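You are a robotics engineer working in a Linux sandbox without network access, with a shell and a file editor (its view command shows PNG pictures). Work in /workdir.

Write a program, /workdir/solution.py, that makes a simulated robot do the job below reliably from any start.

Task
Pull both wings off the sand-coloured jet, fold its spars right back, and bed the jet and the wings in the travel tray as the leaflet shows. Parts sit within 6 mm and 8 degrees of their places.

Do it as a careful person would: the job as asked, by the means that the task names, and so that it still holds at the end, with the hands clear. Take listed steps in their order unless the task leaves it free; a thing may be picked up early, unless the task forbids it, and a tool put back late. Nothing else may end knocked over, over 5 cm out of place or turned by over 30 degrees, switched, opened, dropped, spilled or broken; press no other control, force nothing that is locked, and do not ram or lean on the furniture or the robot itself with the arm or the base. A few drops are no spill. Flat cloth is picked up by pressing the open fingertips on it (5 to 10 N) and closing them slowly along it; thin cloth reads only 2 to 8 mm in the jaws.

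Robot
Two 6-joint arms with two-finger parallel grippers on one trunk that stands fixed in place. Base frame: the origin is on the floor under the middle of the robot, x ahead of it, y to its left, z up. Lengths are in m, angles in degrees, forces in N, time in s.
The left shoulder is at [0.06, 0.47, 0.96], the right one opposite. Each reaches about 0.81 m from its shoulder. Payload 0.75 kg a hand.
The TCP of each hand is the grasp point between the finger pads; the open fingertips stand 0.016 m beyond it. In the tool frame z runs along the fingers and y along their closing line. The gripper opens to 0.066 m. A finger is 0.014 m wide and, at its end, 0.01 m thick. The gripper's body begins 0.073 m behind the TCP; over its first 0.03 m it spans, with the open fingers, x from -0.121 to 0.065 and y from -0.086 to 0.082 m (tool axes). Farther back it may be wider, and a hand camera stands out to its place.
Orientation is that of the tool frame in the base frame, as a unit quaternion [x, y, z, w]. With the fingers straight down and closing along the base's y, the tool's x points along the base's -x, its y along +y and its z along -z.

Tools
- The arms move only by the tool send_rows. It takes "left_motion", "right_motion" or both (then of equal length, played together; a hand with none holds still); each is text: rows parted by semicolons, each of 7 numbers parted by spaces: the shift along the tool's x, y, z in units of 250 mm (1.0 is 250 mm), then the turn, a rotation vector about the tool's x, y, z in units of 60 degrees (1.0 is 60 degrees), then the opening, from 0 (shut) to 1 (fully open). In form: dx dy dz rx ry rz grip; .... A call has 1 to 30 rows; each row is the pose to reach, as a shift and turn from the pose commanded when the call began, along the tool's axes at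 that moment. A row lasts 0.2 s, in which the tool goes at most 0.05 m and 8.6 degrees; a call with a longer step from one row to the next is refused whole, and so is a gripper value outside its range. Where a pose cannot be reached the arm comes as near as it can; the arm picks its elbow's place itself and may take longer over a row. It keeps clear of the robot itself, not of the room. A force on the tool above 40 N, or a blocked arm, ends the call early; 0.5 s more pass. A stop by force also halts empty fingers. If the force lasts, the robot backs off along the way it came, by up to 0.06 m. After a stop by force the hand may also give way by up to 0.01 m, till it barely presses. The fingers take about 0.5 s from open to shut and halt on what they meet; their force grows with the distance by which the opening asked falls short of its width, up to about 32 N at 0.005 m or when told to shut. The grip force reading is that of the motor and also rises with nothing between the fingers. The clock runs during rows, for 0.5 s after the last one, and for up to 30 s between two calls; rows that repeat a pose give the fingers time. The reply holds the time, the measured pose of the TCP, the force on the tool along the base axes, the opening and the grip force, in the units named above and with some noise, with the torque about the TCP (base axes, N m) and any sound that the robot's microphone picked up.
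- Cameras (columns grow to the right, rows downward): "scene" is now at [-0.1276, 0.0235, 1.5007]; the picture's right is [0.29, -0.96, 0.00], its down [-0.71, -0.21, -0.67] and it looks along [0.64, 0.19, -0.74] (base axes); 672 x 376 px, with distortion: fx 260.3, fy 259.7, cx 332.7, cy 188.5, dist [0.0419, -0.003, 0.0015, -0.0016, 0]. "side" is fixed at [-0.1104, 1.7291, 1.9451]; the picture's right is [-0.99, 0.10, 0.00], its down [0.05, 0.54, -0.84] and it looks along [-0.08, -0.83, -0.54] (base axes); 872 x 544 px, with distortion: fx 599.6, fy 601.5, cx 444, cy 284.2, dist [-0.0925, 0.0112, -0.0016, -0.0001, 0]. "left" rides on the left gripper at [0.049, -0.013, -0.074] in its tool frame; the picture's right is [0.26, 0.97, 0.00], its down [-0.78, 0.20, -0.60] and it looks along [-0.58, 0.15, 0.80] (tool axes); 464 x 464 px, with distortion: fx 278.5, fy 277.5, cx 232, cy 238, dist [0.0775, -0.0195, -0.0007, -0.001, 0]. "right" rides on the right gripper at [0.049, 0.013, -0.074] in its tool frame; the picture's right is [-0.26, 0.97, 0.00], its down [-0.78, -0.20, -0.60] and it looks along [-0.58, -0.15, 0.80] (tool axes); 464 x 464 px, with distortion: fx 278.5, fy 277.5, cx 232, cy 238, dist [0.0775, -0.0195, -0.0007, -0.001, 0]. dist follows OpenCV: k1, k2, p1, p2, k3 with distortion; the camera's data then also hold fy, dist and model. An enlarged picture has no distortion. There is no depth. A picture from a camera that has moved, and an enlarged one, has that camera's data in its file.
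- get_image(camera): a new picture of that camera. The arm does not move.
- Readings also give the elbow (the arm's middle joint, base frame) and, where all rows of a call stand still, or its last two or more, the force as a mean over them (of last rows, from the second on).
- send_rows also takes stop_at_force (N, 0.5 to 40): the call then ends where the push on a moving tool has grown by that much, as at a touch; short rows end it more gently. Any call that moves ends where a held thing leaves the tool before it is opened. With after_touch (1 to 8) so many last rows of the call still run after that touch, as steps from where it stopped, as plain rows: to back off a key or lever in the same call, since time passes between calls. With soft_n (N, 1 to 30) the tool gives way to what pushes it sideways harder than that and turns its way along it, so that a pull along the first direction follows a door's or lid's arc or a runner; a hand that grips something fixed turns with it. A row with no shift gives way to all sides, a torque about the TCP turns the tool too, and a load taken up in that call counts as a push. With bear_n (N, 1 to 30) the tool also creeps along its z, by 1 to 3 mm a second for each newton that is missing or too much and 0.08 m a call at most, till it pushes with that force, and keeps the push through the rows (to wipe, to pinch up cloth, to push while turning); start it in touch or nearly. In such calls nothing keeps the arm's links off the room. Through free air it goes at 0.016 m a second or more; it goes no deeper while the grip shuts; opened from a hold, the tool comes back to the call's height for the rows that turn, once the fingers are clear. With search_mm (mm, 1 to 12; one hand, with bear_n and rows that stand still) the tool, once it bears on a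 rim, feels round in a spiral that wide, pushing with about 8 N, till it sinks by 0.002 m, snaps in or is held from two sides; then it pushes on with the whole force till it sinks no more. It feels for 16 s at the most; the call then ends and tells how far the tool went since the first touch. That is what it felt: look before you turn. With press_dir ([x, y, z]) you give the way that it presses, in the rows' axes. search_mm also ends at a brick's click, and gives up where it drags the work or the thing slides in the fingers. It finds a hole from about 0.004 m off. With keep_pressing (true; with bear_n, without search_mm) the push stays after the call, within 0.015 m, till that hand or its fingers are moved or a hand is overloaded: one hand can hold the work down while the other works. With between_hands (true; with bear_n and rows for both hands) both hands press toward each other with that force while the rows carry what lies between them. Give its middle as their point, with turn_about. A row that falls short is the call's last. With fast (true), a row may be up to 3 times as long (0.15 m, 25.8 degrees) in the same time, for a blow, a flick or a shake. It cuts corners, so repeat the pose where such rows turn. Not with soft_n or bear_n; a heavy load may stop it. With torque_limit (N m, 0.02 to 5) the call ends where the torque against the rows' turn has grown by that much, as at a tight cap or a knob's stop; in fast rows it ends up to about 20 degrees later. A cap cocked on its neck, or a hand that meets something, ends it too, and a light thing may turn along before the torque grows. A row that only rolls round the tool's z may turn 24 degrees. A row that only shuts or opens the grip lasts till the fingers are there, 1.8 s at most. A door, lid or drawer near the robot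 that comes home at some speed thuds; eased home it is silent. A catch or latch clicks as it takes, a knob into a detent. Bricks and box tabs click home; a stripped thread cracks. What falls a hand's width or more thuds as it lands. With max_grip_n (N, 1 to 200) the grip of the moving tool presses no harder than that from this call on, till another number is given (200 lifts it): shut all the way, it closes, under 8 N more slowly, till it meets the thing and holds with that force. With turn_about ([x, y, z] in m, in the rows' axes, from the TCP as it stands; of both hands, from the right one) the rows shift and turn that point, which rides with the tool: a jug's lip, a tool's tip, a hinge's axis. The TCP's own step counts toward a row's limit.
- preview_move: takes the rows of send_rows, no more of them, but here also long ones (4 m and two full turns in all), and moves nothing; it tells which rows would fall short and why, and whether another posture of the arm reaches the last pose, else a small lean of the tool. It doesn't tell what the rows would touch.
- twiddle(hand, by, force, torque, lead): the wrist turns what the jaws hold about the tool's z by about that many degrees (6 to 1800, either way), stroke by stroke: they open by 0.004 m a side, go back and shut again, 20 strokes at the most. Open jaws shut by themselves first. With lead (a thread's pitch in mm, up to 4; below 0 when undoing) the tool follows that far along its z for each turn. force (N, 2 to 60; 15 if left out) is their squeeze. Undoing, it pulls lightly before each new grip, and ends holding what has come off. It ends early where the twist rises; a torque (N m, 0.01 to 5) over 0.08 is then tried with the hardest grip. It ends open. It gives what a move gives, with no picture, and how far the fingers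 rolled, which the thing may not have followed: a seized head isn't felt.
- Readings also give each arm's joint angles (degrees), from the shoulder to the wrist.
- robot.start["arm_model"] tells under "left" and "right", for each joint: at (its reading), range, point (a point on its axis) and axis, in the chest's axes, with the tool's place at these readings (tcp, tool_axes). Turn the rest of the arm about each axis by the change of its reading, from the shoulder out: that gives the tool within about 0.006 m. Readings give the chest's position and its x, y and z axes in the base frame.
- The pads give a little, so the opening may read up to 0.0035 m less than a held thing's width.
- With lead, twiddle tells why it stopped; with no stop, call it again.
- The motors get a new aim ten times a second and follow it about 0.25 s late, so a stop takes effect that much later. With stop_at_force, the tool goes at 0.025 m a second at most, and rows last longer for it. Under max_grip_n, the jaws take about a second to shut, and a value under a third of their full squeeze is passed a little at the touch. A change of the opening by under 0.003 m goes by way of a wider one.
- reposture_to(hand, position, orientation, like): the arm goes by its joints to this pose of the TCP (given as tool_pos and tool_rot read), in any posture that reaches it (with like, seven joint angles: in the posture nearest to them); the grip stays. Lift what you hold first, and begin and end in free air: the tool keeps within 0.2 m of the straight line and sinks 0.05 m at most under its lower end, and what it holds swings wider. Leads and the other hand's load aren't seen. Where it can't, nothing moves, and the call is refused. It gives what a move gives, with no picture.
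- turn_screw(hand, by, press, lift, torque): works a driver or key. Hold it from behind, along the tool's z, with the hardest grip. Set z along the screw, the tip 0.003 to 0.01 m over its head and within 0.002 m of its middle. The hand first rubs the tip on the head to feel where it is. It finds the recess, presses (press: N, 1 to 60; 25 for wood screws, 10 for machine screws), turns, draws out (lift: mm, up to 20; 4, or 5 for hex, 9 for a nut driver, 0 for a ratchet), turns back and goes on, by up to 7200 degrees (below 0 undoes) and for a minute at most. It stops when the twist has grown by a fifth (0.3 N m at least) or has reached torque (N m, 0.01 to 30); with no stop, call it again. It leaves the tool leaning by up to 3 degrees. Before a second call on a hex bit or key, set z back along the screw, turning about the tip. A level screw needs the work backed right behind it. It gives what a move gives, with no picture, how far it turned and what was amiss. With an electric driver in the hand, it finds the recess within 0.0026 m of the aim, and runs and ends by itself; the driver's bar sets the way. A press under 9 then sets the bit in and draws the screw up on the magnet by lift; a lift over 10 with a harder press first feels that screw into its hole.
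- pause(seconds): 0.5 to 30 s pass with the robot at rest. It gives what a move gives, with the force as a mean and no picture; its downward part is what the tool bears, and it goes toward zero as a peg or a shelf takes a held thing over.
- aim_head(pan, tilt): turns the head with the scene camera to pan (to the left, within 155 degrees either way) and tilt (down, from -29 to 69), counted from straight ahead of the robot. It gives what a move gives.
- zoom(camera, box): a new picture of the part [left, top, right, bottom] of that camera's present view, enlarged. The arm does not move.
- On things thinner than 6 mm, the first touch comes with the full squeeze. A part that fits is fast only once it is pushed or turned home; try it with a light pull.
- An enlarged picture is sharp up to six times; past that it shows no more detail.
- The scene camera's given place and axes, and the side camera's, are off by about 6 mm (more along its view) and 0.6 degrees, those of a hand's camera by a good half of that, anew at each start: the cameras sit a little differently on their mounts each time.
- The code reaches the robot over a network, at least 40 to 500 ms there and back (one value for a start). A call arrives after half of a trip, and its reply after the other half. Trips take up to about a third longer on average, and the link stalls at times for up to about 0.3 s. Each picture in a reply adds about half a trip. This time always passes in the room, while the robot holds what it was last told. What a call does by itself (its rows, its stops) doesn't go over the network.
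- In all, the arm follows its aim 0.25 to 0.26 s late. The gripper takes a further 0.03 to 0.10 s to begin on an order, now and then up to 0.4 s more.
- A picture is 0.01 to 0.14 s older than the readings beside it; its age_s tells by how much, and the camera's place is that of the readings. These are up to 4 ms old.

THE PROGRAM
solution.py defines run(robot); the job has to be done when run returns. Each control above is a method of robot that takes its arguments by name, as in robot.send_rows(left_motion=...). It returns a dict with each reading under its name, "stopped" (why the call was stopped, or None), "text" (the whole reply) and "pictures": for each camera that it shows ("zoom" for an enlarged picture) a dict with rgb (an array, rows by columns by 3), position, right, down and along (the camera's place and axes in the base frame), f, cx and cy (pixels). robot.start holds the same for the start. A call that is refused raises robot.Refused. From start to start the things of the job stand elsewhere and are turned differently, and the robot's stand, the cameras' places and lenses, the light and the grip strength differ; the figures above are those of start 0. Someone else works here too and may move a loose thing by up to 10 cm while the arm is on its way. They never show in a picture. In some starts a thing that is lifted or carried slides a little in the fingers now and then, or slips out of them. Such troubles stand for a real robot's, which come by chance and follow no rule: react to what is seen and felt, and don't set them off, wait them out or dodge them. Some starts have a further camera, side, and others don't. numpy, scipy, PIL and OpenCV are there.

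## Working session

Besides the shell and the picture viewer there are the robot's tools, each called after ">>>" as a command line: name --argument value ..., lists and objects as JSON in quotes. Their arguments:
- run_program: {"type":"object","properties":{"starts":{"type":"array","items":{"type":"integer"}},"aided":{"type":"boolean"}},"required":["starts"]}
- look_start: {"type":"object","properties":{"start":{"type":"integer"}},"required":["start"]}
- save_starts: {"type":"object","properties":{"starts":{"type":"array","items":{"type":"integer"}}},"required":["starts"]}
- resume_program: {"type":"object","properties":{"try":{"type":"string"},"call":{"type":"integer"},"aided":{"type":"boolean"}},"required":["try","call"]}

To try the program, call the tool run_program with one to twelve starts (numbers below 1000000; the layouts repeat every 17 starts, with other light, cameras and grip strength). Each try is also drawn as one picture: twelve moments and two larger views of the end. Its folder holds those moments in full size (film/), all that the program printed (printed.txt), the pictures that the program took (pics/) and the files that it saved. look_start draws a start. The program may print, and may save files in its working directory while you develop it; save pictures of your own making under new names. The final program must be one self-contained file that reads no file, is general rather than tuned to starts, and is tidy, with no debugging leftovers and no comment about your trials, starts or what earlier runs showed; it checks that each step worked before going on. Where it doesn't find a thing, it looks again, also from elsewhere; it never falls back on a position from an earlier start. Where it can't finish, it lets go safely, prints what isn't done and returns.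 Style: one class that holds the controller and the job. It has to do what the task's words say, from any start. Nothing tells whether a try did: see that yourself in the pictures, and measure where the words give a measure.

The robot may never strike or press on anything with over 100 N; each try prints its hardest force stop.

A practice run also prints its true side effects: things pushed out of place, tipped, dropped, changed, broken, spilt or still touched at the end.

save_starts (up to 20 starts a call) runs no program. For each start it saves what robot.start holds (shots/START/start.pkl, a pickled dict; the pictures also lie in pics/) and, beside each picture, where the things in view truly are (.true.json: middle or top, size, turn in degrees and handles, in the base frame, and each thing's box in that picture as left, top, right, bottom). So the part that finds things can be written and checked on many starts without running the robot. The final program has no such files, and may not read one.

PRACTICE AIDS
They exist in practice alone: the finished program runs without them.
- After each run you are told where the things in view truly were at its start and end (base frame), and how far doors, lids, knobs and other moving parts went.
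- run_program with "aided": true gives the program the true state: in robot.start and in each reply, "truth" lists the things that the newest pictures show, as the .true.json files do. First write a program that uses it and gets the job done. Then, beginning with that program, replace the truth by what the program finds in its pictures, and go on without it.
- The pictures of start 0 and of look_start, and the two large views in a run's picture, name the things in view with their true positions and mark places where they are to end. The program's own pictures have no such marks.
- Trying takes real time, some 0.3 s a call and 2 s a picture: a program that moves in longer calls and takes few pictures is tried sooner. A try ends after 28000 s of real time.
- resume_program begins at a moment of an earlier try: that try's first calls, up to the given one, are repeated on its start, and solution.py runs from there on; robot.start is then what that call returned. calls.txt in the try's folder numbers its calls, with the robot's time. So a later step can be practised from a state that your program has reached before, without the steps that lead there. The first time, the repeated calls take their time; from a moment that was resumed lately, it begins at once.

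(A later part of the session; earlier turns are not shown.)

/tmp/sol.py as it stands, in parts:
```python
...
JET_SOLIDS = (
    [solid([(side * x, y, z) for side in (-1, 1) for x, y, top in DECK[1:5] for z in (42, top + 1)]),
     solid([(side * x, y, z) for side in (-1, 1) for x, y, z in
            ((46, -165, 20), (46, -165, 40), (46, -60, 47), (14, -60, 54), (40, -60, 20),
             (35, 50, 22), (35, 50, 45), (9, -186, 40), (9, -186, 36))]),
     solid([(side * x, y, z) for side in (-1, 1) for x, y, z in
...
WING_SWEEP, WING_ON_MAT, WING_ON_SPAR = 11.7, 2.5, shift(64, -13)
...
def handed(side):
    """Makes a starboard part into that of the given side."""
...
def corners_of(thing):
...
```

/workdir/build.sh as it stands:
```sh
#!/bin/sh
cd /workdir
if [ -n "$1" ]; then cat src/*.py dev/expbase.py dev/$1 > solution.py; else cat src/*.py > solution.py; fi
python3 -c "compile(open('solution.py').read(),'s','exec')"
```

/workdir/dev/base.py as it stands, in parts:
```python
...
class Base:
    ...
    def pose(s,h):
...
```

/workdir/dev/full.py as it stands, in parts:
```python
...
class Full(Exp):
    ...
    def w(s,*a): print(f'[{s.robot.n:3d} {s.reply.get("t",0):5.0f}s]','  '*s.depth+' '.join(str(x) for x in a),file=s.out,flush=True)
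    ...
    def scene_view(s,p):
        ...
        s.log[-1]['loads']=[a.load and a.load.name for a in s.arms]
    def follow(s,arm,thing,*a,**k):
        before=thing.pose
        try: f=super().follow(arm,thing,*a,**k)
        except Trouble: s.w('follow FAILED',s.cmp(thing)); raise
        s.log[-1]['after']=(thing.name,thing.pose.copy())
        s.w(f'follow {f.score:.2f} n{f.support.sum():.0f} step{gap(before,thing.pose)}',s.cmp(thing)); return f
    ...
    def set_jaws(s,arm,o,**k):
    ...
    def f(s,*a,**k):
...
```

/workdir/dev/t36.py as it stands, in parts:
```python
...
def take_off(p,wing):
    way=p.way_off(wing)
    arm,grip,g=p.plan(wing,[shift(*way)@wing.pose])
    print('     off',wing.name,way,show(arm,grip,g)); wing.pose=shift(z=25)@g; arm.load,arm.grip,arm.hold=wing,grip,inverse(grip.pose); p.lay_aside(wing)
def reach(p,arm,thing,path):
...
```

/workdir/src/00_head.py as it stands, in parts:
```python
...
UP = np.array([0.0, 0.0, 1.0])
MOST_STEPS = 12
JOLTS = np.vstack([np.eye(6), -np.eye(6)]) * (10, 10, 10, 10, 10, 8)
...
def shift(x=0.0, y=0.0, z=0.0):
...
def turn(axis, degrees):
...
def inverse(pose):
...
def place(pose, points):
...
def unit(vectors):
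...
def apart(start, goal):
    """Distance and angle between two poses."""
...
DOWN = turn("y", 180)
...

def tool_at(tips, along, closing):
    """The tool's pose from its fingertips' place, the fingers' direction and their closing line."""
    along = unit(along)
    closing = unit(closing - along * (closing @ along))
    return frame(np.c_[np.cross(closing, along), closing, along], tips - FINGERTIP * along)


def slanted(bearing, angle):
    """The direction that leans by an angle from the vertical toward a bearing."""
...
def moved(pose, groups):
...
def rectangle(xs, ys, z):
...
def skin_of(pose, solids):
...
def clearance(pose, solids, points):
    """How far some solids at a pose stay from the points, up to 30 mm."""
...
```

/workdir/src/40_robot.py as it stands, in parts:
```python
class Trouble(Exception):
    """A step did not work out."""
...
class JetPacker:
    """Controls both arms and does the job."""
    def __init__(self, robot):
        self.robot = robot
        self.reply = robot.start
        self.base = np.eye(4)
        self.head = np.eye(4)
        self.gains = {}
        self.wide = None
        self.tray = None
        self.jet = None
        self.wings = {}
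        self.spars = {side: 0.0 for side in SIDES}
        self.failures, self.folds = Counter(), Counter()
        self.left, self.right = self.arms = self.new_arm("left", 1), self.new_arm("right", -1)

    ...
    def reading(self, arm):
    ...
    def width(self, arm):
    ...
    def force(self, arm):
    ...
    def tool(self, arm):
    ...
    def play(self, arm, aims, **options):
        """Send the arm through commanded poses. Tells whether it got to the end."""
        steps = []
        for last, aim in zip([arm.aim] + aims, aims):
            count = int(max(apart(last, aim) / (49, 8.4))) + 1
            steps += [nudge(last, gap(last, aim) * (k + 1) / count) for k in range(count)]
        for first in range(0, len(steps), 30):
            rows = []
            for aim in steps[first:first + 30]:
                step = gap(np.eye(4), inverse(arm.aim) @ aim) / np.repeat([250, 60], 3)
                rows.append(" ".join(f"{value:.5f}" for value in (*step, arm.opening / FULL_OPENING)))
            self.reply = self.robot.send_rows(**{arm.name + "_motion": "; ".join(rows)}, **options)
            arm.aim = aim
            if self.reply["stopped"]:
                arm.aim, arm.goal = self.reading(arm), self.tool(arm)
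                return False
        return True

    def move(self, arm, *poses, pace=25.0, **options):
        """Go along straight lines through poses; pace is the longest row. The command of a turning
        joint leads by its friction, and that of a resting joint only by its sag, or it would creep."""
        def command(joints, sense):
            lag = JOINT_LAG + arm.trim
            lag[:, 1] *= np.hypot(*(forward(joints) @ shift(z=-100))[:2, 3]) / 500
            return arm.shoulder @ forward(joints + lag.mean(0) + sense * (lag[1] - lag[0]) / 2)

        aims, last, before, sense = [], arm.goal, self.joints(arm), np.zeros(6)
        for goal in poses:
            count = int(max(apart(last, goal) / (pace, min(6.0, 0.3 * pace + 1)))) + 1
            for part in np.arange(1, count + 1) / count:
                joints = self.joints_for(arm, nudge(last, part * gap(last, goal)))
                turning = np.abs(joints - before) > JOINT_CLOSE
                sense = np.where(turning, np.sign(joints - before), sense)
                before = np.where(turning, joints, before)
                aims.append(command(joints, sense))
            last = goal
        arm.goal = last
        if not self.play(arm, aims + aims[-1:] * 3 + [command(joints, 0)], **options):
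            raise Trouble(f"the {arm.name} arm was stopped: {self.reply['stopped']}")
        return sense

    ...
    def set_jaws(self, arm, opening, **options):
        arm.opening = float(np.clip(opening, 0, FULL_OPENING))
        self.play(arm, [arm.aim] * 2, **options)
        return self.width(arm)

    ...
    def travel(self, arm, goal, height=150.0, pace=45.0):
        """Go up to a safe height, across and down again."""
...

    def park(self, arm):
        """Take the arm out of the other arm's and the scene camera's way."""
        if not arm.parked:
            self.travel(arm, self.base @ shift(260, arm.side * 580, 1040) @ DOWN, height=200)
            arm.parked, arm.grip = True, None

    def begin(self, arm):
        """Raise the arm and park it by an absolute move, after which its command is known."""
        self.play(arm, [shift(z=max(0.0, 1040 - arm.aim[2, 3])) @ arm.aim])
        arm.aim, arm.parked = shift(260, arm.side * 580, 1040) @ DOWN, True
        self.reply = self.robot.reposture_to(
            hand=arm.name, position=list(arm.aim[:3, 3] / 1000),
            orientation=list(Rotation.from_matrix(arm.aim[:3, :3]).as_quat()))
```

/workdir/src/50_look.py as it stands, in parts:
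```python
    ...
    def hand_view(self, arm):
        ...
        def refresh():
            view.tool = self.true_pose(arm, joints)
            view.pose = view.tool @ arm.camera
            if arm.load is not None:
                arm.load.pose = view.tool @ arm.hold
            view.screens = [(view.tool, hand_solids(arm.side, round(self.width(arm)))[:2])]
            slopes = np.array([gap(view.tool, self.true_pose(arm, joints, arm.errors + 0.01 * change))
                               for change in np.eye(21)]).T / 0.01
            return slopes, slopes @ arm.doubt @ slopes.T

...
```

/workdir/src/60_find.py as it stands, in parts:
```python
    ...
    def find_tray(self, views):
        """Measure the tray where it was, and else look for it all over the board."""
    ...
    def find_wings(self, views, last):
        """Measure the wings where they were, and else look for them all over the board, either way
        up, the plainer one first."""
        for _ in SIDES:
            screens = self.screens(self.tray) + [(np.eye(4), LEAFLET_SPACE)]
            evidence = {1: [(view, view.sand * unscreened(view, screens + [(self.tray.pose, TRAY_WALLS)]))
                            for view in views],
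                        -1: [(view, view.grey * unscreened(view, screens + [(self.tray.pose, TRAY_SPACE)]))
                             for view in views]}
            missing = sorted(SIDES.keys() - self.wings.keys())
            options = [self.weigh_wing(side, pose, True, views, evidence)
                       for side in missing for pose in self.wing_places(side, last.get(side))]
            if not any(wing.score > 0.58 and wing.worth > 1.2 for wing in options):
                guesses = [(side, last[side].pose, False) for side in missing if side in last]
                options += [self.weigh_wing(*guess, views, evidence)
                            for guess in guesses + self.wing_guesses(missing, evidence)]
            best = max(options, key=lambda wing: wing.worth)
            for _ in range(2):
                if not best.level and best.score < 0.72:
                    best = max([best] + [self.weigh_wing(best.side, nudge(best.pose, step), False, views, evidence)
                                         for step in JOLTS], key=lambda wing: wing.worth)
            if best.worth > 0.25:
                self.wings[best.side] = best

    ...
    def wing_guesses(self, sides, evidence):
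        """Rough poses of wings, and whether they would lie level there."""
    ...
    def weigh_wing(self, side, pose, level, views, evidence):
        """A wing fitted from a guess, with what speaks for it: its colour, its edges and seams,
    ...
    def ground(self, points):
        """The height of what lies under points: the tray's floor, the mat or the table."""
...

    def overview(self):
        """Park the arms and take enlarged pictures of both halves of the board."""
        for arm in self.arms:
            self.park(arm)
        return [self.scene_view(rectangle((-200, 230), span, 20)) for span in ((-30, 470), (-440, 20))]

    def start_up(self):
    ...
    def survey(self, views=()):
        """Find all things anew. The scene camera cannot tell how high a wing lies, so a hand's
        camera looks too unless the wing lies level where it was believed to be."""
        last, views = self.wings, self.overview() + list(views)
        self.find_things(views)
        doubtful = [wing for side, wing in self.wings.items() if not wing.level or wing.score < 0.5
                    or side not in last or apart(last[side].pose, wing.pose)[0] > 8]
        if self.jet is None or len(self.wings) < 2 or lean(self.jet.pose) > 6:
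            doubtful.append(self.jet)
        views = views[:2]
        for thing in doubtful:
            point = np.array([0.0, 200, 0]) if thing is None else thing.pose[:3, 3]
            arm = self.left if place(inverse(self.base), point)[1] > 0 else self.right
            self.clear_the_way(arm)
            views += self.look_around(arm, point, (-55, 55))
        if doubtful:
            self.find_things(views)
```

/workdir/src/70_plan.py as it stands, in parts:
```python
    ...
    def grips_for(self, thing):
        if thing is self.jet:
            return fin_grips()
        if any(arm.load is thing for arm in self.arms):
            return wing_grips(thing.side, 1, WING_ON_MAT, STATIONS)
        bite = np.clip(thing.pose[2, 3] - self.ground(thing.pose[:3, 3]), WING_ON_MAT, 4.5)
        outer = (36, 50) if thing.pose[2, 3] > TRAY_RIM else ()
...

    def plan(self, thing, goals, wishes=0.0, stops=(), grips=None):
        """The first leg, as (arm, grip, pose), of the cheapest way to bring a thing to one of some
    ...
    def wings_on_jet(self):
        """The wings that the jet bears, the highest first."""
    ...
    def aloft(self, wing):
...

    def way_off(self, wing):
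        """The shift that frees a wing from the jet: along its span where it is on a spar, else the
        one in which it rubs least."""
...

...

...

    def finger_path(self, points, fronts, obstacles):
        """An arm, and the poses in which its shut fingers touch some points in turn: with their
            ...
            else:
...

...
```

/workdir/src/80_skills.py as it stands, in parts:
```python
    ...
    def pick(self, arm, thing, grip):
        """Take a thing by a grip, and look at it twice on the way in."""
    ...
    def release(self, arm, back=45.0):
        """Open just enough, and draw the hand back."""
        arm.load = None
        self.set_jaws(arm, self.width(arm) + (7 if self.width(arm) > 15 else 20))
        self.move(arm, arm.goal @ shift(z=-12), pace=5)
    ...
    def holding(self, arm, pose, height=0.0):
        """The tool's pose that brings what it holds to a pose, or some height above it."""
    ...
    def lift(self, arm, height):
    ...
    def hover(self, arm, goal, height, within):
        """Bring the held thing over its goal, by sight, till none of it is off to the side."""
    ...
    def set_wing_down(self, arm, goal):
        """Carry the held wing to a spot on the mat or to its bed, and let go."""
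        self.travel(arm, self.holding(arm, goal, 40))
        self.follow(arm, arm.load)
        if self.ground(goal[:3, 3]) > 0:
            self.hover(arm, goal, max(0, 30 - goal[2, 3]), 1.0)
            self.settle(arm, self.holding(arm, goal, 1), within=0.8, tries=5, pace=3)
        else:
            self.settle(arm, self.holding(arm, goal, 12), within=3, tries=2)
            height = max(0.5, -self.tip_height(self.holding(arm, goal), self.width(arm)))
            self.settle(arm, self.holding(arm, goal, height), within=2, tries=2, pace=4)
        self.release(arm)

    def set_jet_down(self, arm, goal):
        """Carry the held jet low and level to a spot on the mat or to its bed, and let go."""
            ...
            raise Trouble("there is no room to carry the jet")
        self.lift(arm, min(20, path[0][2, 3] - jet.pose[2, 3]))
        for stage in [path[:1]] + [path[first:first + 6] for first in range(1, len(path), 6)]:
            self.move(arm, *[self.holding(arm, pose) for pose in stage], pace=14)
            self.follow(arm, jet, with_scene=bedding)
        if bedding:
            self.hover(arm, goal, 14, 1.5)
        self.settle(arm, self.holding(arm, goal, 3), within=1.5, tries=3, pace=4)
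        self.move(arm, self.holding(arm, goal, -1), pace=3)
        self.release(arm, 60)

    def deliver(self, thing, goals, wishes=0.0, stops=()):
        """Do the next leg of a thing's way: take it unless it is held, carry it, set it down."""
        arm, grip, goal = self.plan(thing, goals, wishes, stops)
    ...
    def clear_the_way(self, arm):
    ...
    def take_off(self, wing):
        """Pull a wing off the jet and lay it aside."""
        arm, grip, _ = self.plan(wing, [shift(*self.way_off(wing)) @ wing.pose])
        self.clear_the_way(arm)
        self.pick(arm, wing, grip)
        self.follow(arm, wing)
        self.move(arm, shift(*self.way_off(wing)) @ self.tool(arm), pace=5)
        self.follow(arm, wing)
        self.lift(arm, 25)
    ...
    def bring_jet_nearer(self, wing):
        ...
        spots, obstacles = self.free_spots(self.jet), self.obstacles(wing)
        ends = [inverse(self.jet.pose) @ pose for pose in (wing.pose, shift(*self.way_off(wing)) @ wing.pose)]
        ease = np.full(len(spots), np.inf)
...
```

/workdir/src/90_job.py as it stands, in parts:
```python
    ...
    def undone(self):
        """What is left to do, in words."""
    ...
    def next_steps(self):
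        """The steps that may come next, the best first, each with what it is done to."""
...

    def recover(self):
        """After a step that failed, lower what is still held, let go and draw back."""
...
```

```bash
cd /workdir && python3 - <<'E'
p='/workdir/src/70_plan.py'; s=open(p).read()
a=s.index("    def way_off(self"); b=s.index("    def finger_path(self")
s=s[:a]+'''    def ways_off(self, wing):
        """The poses to which a wing can be drawn off the jet, and how much it rubs on the way.
        From a spar it comes off along its span."""
        jet, skin = self.jet, skin_of(wing.pose, wing.solids)[::3]
        ways = [UP] + [slanted(bearing, angle) for bearing in range(0, 360, 20) for angle in (50, 87)]
        if clearance(jet.pose, jet.solids[len(JET_SOLIDS):], skin) < -0.5:
            ways = [unit((wing.pose @ handed(wing.side) @ turn("z", -WING_SWEEP))[:3, 0] * (1, 1, 0))]
        rooms = np.array([[clearance(jet.pose, jet.solids, skin + way * step) for step in range(4, 140, 4)]
                          for way in ways])
        rubbing = np.clip(3 - rooms, 0, None).sum(1)
        best = [k for k in rubbing.argsort()[:10] if rubbing[k] < rubbing.min() + 8]
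        return ([shift(*ways[k] * (4 * (rooms[k] < 5).sum() + 14)) @ wing.pose for k in best],
                rubbing[best] / 3)

'''+s[b:]
open(p,'w').write(s)

p='/workdir/src/80_skills.py'; s=open(p).read()
s=s.replace('''        arm, grip, _ = self.plan(wing, [shift(*self.way_off(wing)) @ wing.pose])
        self.clear_the_way(arm)
        self.pick(arm, wing, grip)
        self.follow(arm, wing)
        self.move(arm, shift(*self.way_off(wing)) @ self.tool(arm), pace=5)
''','''        arm, grip, goal = self.plan(wing, *self.ways_off(wing))
        way = goal[:3, 3] - wing.pose[:3, 3]
        self.clear_the_way(arm)
        self.pick(arm, wing, grip)
        self.follow(arm, wing)
        self.move(arm, shift(*way) @ self.tool(arm), pace=5)
''')
s=s.replace("for pose in (wing.pose, shift(*self.way_off(wing)) @ wing.pose)]","for pose in (wing.pose, self.ways_off(wing)[0][0])]")
s=s.replace('''        if self.ground(goal[:3, 3]) > 0:
            self.hover(arm, goal, max(0, 30 - goal[2, 3]), 1.0)
''','''        if self.ground(goal[:3, 3]) > 0:
            goal = self.follow_tray() @ goal
            self.hover(arm, goal, max(0, 30 - goal[2, 3]), 1.0)
''')
s=s.replace('''        self.travel(arm, self.holding(arm, goal, 40))
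        self.follow(arm, arm.load)
''','''        wing = arm.load
        self.travel(arm, self.holding(arm, goal, 40))
        self.follow(arm, wing)
''')
s=s.replace('''within=2, tries=2, pace=4)
        self.release(arm)
''','''within=2, tries=2, pace=4)
        self.release(arm)
        self.follow(arm, wing, with_scene=True, doubt=4)
''')
s=s.replace('''        if bedding:
            self.hover(arm, goal, 14, 1.5)
''','''        if bedding:
            goal = self.follow_tray() @ goal
            self.hover(arm, goal, 14, 1.5)
''')
s=s.replace('''        self.release(arm, 60)
''','''        self.release(arm, 60)
        for wing, seat in riders:
            wing.pose = jet.pose @ seat @ wing.pose
''')
s=s.replace('''        self.lift(arm, min(20, path[0][2, 3] - jet.pose[2, 3]))
''','''        riders = [(wing, inverse(jet.pose)) for wing in self.wings_on_jet() if self.aloft(wing)]
        self.lift(arm, min(20, path[0][2, 3] - jet.pose[2, 3]))
''')
s=s.replace('''        arm.load = None
        self.set_jaws(arm, self.width(arm) + (7''','''        if arm.load is not None:
            arm.load.pose, arm.load = self.tool(arm) @ arm.hold, None
        self.set_jaws(arm, self.width(arm) + (7''')
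open(p,'w').write(s)

p='/workdir/src/60_find.py'; s=open(p).read()
s=s.replace('''    def overview(self):''','''    def follow_tray(self):
        """Look whether the tray was moved. Gives by how much."""
        before = self.tray.pose
        self.find_tray([self.scene_view(rectangle((-200, 230), (-440, 20), 20))])
        if (apart(before, self.tray.pose) < (3, 1)).all():
            self.tray.pose = before
        return self.tray.pose @ inverse(before)

    def overview(self):''')
s=s.replace('''            if not any(wing.score > 0.58 and wing.worth > 1.2 for wing in options):
                guesses = [(side, last[side].pose, False) for side in missing if side in last]
                options += [self.weigh_wing(*guess, views, evidence)
                            for guess in guesses + self.wing_guesses(missing, evidence)]
''','''            plain = any(wing.score > 0.58 and wing.worth > 1.2 for wing in options)
            guesses = [(side, last[side].pose, False) for side in missing if side in last]
            guesses += [] if plain else self.wing_guesses(missing, evidence)
            options += [self.weigh_wing(*guess, views, evidence) for guess in guesses]
''')
s=s.replace("or side not in last or apart(last[side].pose, wing.pose)[0] > 8]","or side not in last or (apart(last[side].pose, wing.pose) > (8, 4)).any()]")
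open(p,'w').write(s)

p='/workdir/src/40_robot.py'; s=open(p).read()
s=s.replace('''            if self.reply["stopped"]:
                arm.aim, arm.goal = self.reading(arm), self.tool(arm)
                return False
        return True
''','''            halt = self.reply["stopped"] or ("out of reach" in self.reply["text"] and "out of reach")
            if halt:
                arm.aim, arm.goal = self.reading(arm), self.tool(arm)
                return halt
        return None
''')
s=s.replace("Send the arm through commanded poses. Tells whether it got to the end.","Send the arm through commanded poses. Tells why, if it did not get to the end.")
s=s.replace('''        if not self.play(arm, aims + aims[-1:] * 3 + [command(joints, 0)], **options):
            raise Trouble(f"the {arm.name} arm was stopped: {self.reply['stopped']}")
''','''        halt = self.play(arm, aims + aims[-1:] * 3 + [command(joints, 0)], **options)
        if halt:
            raise Trouble(f"the {arm.name} arm halted: {halt}")
''')
s=s.replace('''        self.play(arm, [arm.aim] * 2, **options)
        return self.width(arm)''','''        if self.play(arm, [arm.aim] * 2, **options):
            self.play(arm, [arm.aim] * 2, **options)
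        return self.width(arm)''')
a=s.index("    def park(self")
s=s[:a]+'''    def park(self, arm):
        """Take the arm out of the other arm's and the scene camera's way."""
        if not arm.parked:
            self.travel(arm, self.base @ parking(arm.side), height=200)
            self.reset(arm)

    def begin(self, arm):
        self.play(arm, [shift(z=max(0.0, 1040 - arm.aim[2, 3])) @ arm.aim])
        self.reset(arm)

    def reset(self, arm):
        """Go to the parking pose by an absolute move, after which the arm's command is known."""
        arm.aim, arm.parked, arm.grip = parking(arm.side), True, None
        self.reply = self.robot.reposture_to(
            hand=arm.name, position=list(arm.aim[:3, 3] / 1000),
            orientation=list(Rotation.from_matrix(arm.aim[:3, :3]).as_quat()))
'''
s=s.replace("self.failures, self.folds = Counter(), Counter()","self.failures, self.folds, self.tries = Counter(), Counter(), Counter()")
open(p,'w').write(s)
p='/workdir/src/00_head.py'; s=open(p).read()
s=s.replace('''def tool_at(''','''def parking(side):
    return shift(260, side * 580, 1040) @ DOWN


def tool_at(''')
s=s.replace("MOST_STEPS = 12","MOST_STEPS = 16")
open(p,'w').write(s)

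p='/workdir/src/90_job.py'; s=open(p).read()
a=s.index("    def recover(self")
s=s[:a]+'''    def take_step(self):
        """Do the first of the next steps that can be done. One that was tried often comes last."""
        steps = {(step.__name__, getattr(thing, "name", thing)): partial(step, thing)
                 for step, thing in self.next_steps()}
        for key in sorted(steps, key=lambda key: self.tries[key] // 4):
            self.tries[key] += 1
            try:
                steps[key]()
                return
            except NoWay:
                self.tries[key] -= 1
                if any(arm.load for arm in self.arms):
                    raise
        raise Trouble("no step can be done as things seem to lie")

    def recover(self):
        """After a step that failed, put down what is still held, let go and draw back."""
        for arm in self.arms:
            if arm.parked:
                continue
            if arm.grip is not None:
                self.failures[arm.name, arm.grip.key] += 1
            arm.goal = self.tool(arm)
            if arm.load is not None and self.width(arm) < 0.5 * arm.grip.width:
                arm.load = None
            if arm.load is not None:
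                held = place(arm.goal @ arm.hold, corners_of(arm.load))
                height = (held[:, 2] - self.ground(held)).min()
                with suppress(Trouble):
                    self.move(arm, shift(z=-max(0, height - 2)) @ arm.goal, pace=6, stop_at_force=12)
            with suppress(Trouble):
                self.release(arm)

    def work(self):
        views = self.start_up()
        for _ in range(MOST_STEPS):
            try:
                self.survey(views)
                views = []
                if not self.undone():
                    print("Done: the spars are folded, and the jet and both wings are in the tray.")
                    return
                self.take_step()
            except (Trouble, self.robot.Refused) as trouble:
                print(f"Trying again: {trouble}.")
                self.recover()
        self.survey()
        print("Not done: " + "; ".join(self.undone()) + ".")


def run(robot):
    JetPacker(robot).work()
'''
open(p,'w').write(s)

s=open('/workdir/dev/t36.py').read()
s=s.replace("""    way=p.way_off(wing)
    arm,grip,g=p.plan(wing,[shift(*way)@wing.pose])
""","""    arm,grip,g=p.plan(wing,*p.ways_off(wing)); way=g[:3,3]-wing.pose[:3,3]
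""")
open('/workdir/dev/t36.py','w').write(s)
s=open('/workdir/dev/full.py').read()
s=s.replace("    return f\nclass Traced","    f.__name__=name; return f\nclass Traced")
s=s.replace("def follow(s,","""def play(s,arm,aims,**k):
        h=super().play(arm,aims,**k)
        if h: s.w('HALT',arm.name,[l for l in s.reply['text'].split('\\n') if 'reach' in l or 'stopped' in l],s.force(arm))
        return h
    def follow(s,""")
open('/workdir/dev/full.py','w').write(s)
E
cd dev; python3 t36.py 1 11 | grep -v "fingers jet"; cd ..; ./build.sh full.py
```

```text
1 [455. -50.]
    NOWAY take_off no way was found to move the starboard wing
     jet l(1, -20, 1)->[ 20. 320.   0.]-30 0.2s
     off starboard wing [-15. -13.  17.] l(50, -30, 1)->[-110.  213.   58.]-83 t8
     starboard wing l(50, -30, 1)->[-100.  380.    2.]75 0.7s
     jet r(1, 45, -1)->[ -20. -215.    7.]0 0.2s
     port wing l(-8, 0, 1)->[-120.   80.    2.]-105 2.7s
     port wing r(-8, 18, -1)->[-90. -84.  20.]-90 1.5s
     starboard wing l(-8, 0, -1)->[-120.  100.    2.]90 2.2s
     starboard wing r(-8, 18, 1)->[ 50. -84.  20.]90 1.3s
11 [505. -50.]
    NOWAY take_off no way was found to move the starboard wing
     jet l(-1, -20, 1)->[-60. 280.   0.]120 0.2s
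     off starboard wing [-27.  47.   3.] l(-8, -15, 1)->[ 21. 488.  46.]86 t4
     starboard wing l(-8, -15, 1)->[-120.  380.    2.]-165 1.2s
     jet l(1, 20, 1)->[-20. 180.   0.]-75 0.5s
     jet r(1, 35, -1)->[ -20. -215.    7.]0 0.4s
     port wing l(-8, -15, -1)->[-120.   80.    2.]-105 3.4s
     port wing r(-8, 18, -1)->[-90. -84.  20.]-90 2.1s
     starboard wing l(-8, 10, -1)->[-120.   80.    2.]30 2.2s
     starboard wing r(-8, 18, 1)->[ 50. -84.  20.]90 2.7s
```

```bash
cd /workdir && ./build.sh full.py && tail -5 solution.py && ls runs | tail -2
```

```text
def run(robot):
    e=Traced(robot)
    try: e.work()
    except BaseException: traceback.print_exc(file=e.out); raise
    finally: e.w('end; wall %.0f cpu %.0f'%(time.time()-e.t0,time.process_time())); print('calls',e.robot.n,'wall %.0f cpu %.0f'%(time.time()-e.t0,time.process_time())); e.save()
024_start4
025_start4
```

>>> run_program --starts '[4,16,0,12,2,11]' --aided true

```text
start 4: the program ran to its end; ended at 647 s after 284 calls; force stops 0; side effects: none; picture: runs/026_start4/film.png
truly, at the start (base frame, m): sand-coloured jet middle [0.497, 0.278, 0.8], turned -133.0 degrees; sand-coloured port wing middle [0.347, 0.118, 0.753], turned -101.0 degrees; sand-coloured starboard wing middle [0.585, 0.119, 0.753], turned -90.0 degrees; travel board middle [0.455, -0.05, 0.747], turned -90.0 degrees; port stub spar middle [0.405, 0.298, 0.797], turned to 0.0 degrees (shut 48.0, open 0.0); travel tray middle [0.435, -0.265, 0.763], turned -90.0 degrees; starboard stub spar middle [0.524, 0.187, 0.797], turned to 0.0 degrees (shut 48.0, open 0.0)
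truly, at the end (base frame, m): sand-coloured jet middle [0.438, -0.263, 0.806], turned -90.0 degrees; sand-coloured port wing middle [0.368, -0.133, 0.772], turned 179.0 degrees; sand-coloured starboard wing middle [0.506, -0.134, 0.772], turned 0.0 degrees; port stub spar middle [0.368, -0.328, 0.803], turned to 48.0 degrees (shut 48.0, open 0.0); starboard stub spar middle [0.506, -0.329, 0.803], turned to 47.7 degrees (shut 48.0, open 0.0)
truly, parts that move: port stub spar turns from 48 (shut) to 0 (open) degrees: 0 at the start, 0 to 48 on the way, 48 at the end; starboard stub spar turns from 48 (shut) to 0 (open) degrees: 0 at the start, 0 to 48 on the way, 47.7 at the end
Done: the spars are folded, and the jet and both wings are in the tray.
calls 284 wall 706 cpu 84

start 16: the program ran to its end; ended at 1013 s after 463 calls; force stops 0; side effects: none; picture: runs/026_start16/film.png
truly, at the start (base frame, m): sand-coloured jet middle [0.515, 0.225, 0.8], turned -90.0 degrees; sand-coloured port wing middle [0.395, 0.169, 0.797], turned -90.0 degrees; sand-coloured starboard wing middle [0.635, 0.169, 0.797], turned -90.0 degrees; port stub spar middle [0.434, 0.177, 0.797], turned to 0.0 degrees (shut 48.0, open 0.0); travel tray middle [0.485, -0.215, 0.763], turned -90.0 degrees; travel board middle [0.505, 0.0, 0.747], turned -90.0 degrees
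truly, at the end (base frame, m): sand-coloured jet middle [0.487, -0.214, 0.806], turned -91.0 degrees; sand-coloured port wing middle [0.42, -0.084, 0.772], turned 179.0 degrees; sand-coloured starboard wing middle [0.559, -0.085, 0.772], turned -1.0 degrees; port stub spar middle [0.417, -0.279, 0.803], turned to 48.0 degrees (shut 48.0, open 0.0)
truly, parts that move: port stub spar turns from 48 (shut) to 0 (open) degrees: 0 at the start, 0 to 48 on the way, 48 at the end; starboard stub spar turns from 48 (shut) to 0 (open) degrees: -0 at the start, -0 to 48 on the way, 47.9 at the end
  57 set_wing_down Trouble the left arm halted: stopped in row 16 (left hand): the held thing left the tool; the commanded pose is now the measured one
Trying again: the left arm halted: stopped in row 16 (left hand): the held thing left the tool; the commanded pose is now the measured one.
  155 pick Trouble the jet is not where it should be
Trying again: the jet is not where it should be.
Done: the spars are folded, and the jet and both wings are in the tray.
calls 463 wall 1051 cpu 96

start 0: the program ran to its end; ended at 1783 s after 505 calls; force stops 0; side effects: none; picture: runs/026_start0/film.png
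truly, at the start (base frame, m): sand-coloured jet middle [0.551, 0.23, 0.8], turned -102.0 degrees; sand-coloured port wing middle [0.394, 0.167, 0.753], turned -97.0 degrees; sand-coloured starboard wing middle [0.635, 0.17, 0.794], turned -90.0 degrees; port stub spar middle [0.461, 0.199, 0.797], turned to 0.0 degrees (shut 48.0, open 0.0); starboard stub spar middle [0.621, 0.166, 0.797], turned to 0.0 degrees (shut 48.0, open 0.0); travel tray middle [0.485, -0.215, 0.763], turned -90.0 degrees; travel board middle [0.505, 0.0, 0.747], turned -90.0 degrees
truly, at the end (base frame, m): sand-coloured jet middle [0.46, 0.186, 0.8], turned 170.0 degrees; sand-coloured port wing middle [0.388, 0.112, 0.753], turned -167.0 degrees; sand-coloured starboard wing middle [0.411, 0.108, 0.796], turned -170.0 degrees; starboard stub spar middle [0.397, 0.114, 0.797], turned to 4.7 degrees (shut 48.0, open 0.0); travel board middle [0.505, 0.0, 0.747], turned -90.0 degrees; port stub spar middle [0.408, 0.265, 0.797], turned to 47.4 degrees (shut 48.0, open 0.0); travel tray middle [0.485, -0.215, 0.763], turned -90.0 degrees
truly, parts that move: port stub spar turns from 48 (shut) to 0 (open) degrees: 0 at the start, 0 to 48 on the way, 47.4 at the end; starboard stub spar turns from 48 (shut) to 0 (open) degrees: 0 at the start, 0 to 10 on the way, 4.7 at the end
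  44 take_off NoWay no way was found to move the starboard wing
  93 set_wing_down Trouble the left arm halted: stopped in row 1 (left hand): the held thing left the tool; the commanded pose is now the measured one
Trying again: the left arm halted: stopped in row 1 (left hand): the held thing left the tool; the commanded pose is now the measured one.
  130 lift Trouble the left arm halted: stopped in row 5 (left hand): the held thing left the tool; the commanded pose is now the measured one
Trying again: the left arm halted: stopped in row 5 (left hand): the held thing left the tool; the commanded pose is now the measured one.
  172 take_off Trouble the right arm halted: stopped in row 24 (right hand): the held thing left the tool; the commanded pose is now the measured one
Trying again: the right arm halted: stopped in row 24 (right hand): the held thing left the tool; the commanded pose is now the measured one.
  211 pick Trouble the fingers missed the starboard wing
Trying again: the fingers missed the starboard wing.
  481 lay_aside NoWay no way was found to move the starboard wing
Trying again: no way was found to move the starboard wing.
Not done: the starboard spar is not folded; the jet is not in its bed; the port wing is not in its bed; the starboard wing is not in its bed.
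calls 505 wall 1815 cpu 343

start 12: the program ran to its end; ended at 607 s after 273 calls; force stops 0; side effects: none; picture: runs/026_start12/film.png
truly, at the start (base frame, m): sand-coloured jet middle [0.5, 0.212, 0.8], turned -112.0 degrees; sand-coloured port wing middle [0.342, 0.134, 0.753], turned 134.0 degrees; sand-coloured starboard wing middle [0.584, 0.119, 0.753], turned -90.0 degrees; port stub spar middle [0.406, 0.197, 0.797], turned to 0.0 degrees (shut 48.0, open 0.0); starboard stub spar middle [0.558, 0.137, 0.797], turned to 0.0 degrees (shut 48.0, open 0.0); travel board middle [0.455, -0.05, 0.747], turned -90.0 degrees; travel tray middle [0.435, -0.265, 0.763], turned -90.0 degrees
truly, at the end (base frame, m): sand-coloured jet middle [0.436, -0.263, 0.806], turned -90.0 degrees; sand-coloured port wing middle [0.368, -0.133, 0.772], turned 180.0 degrees; sand-coloured starboard wing middle [0.506, -0.134, 0.772], turned 0.0 degrees; port stub spar middle [0.367, -0.328, 0.803], turned to 48.0 degrees (shut 48.0, open 0.0); starboard stub spar middle [0.505, -0.328, 0.803], turned to 47.9 degrees (shut 48.0, open 0.0)
truly, parts that move: port stub spar turns from 48 (shut) to 0 (open) degrees: 0 at the start, 0 to 48 on the way, 48 at the end; starboard stub spar turns from 48 (shut) to 0 (open) degrees: 0 at the start, 0 to 48 on the way, 47.9 at the end
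Done: the spars are folded, and the jet and both wings are in the tray.
calls 273 wall 678 cpu 70

start 2: the program ran to its end; ended at 1076 s after 411 calls; force stops 0; side effects: none; picture: runs/026_start2/film.png
truly, at the start (base frame, m): sand-coloured jet middle [0.543, 0.236, 0.8], turned -80.0 degrees; sand-coloured port wing middle [0.445, 0.161, 0.753], turned -96.0 degrees; sand-coloured starboard wing middle [0.685, 0.169, 0.753], turned -89.0 degrees; port stub spar middle [0.471, 0.175, 0.797], turned to 0.0 degrees (shut 48.0, open 0.0); starboard stub spar middle [0.631, 0.202, 0.797], turned to 0.0 degrees (shut 48.0, open 0.0); travel board middle [0.555, 0.0, 0.747], turned -90.0 degrees; travel tray middle [0.535, -0.215, 0.763], turned -90.0 degrees
truly, at the end (base frame, m): sand-coloured jet middle [0.537, -0.214, 0.806], turned -90.0 degrees; sand-coloured port wing middle [0.529, 0.115, 0.753], turned 164.0 degrees; sand-coloured starboard wing middle [0.606, -0.083, 0.772], turned 0.0 degrees; port stub spar middle [0.468, -0.279, 0.803], turned to 45.8 degrees (shut 48.0, open 0.0)
truly, parts that move: port stub spar turns from 48 (shut) to 0 (open) degrees: 0 at the start, 0 to 45.8 on the way, 45.8 at the end; starboard stub spar turns from 48 (shut) to 0 (open) degrees: 0 at the start, 0 to 48 on the way, 48 at the end
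  159 pick Trouble the fingers missed the port wing
Trying again: the fingers missed the port wing.
  182 pick Trouble the fingers missed the port wing
Trying again: the fingers missed the port wing.
  204 pick Trouble the fingers missed the port wing
Trying again: the fingers missed the port wing.
  241 stow NoWay no way was found to move the starboard wing
  260 stow NoWay no way was found to move the starboard wing
  403 pick Trouble the fingers missed the port wing
Trying again: the fingers missed the port wing.
Not done: the port wing is not in its bed.
calls 411 wall 1116 cpu 147

start 11: the program ran to its end; ended at 1381 s after 474 calls; force stops 1, the hardest at 40 N; side effects: none; picture: runs/026_start11/film.png
truly, at the start (base frame, m): sand-coloured jet middle [0.467, 0.215, 0.8], turned -56.0 degrees; sand-coloured port wing middle [0.395, 0.118, 0.753], turned -89.0 degrees; sand-coloured starboard wing middle [0.635, 0.119, 0.794], turned -90.0 degrees; port stub spar middle [0.426, 0.13, 0.797], turned to 0.0 degrees (shut 48.0, open 0.0); starboard stub spar middle [0.562, 0.22, 0.797], turned to 0.0 degrees (shut 48.0, open 0.0); travel board middle [0.505, -0.05, 0.747], turned -90.0 degrees; travel tray middle [0.485, -0.265, 0.763], turned -90.0 degrees
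truly, at the end (base frame, m): sand-coloured jet middle [0.486, -0.263, 0.806], turned -91.0 degrees; sand-coloured port wing middle [0.416, -0.133, 0.772], turned 180.0 degrees; sand-coloured starboard wing middle [0.555, -0.134, 0.772], turned 0.0 degrees; port stub spar middle [0.416, -0.327, 0.803], turned to 45.8 degrees (shut 48.0, open 0.0)
truly, parts that move: port stub spar turns from 48 (shut) to 0 (open) degrees: 0 at the start, 0 to 46.1 on the way, 45.8 at the end; starboard stub spar turns from 48 (shut) to 0 (open) degrees: 0 at the start, 0 to 48 on the way, 47.9 at the end
  44 take_off NoWay no way was found to move the starboard wing
  98 lay_aside NoWay no way was found to move the starboard wing
Trying again: no way was found to move the starboard wing.
  171 set_jet_down Trouble the left arm halted: stopped in row 14 (left hand): the force on the tool passed its limit at 40 N (the readings are from after the stop); the commanded pose is now the measured one
Trying again: the left arm halted: stopped in row 14 (left hand): the force on the tool passed its limit at 40 N (the readings are from after the stop); the commanded pose is now the measured one.
  290 pick Trouble the fingers missed the port wing
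Trying again: the fingers missed the port wing.
  320 pick Trouble the fingers missed the port wing
Trying again: the fingers missed the port wing.
Done: the spars are folded, and the jet and both wings are in the tray.
calls 474 wall 1371 cpu 180
```

```bash
cd /workdir && ls && wc -l src/*.py && ls runs | tail -20
```

```text
build.sh
dev
pics
runs
shots
solution.py
src
start0
v
  254 src/00_head.py
  169 src/10_models.py
  241 src/20_vision.py
   71 src/30_grips.py
  178 src/40_robot.py
  168 src/50_look.py
  208 src/60_find.py
  187 src/70_plan.py
  212 src/80_skills.py
   94 src/90_job.py
 1782 total
018_start6
019_start16
019_start21
019_start4
019_start6
020_start16
020_start4
021_start16
021_start4
022_start4
022_start8
023_start4
024_start4
025_start4
026_start0
026_start11
026_start12
026_start16
026_start2
026_start4
```

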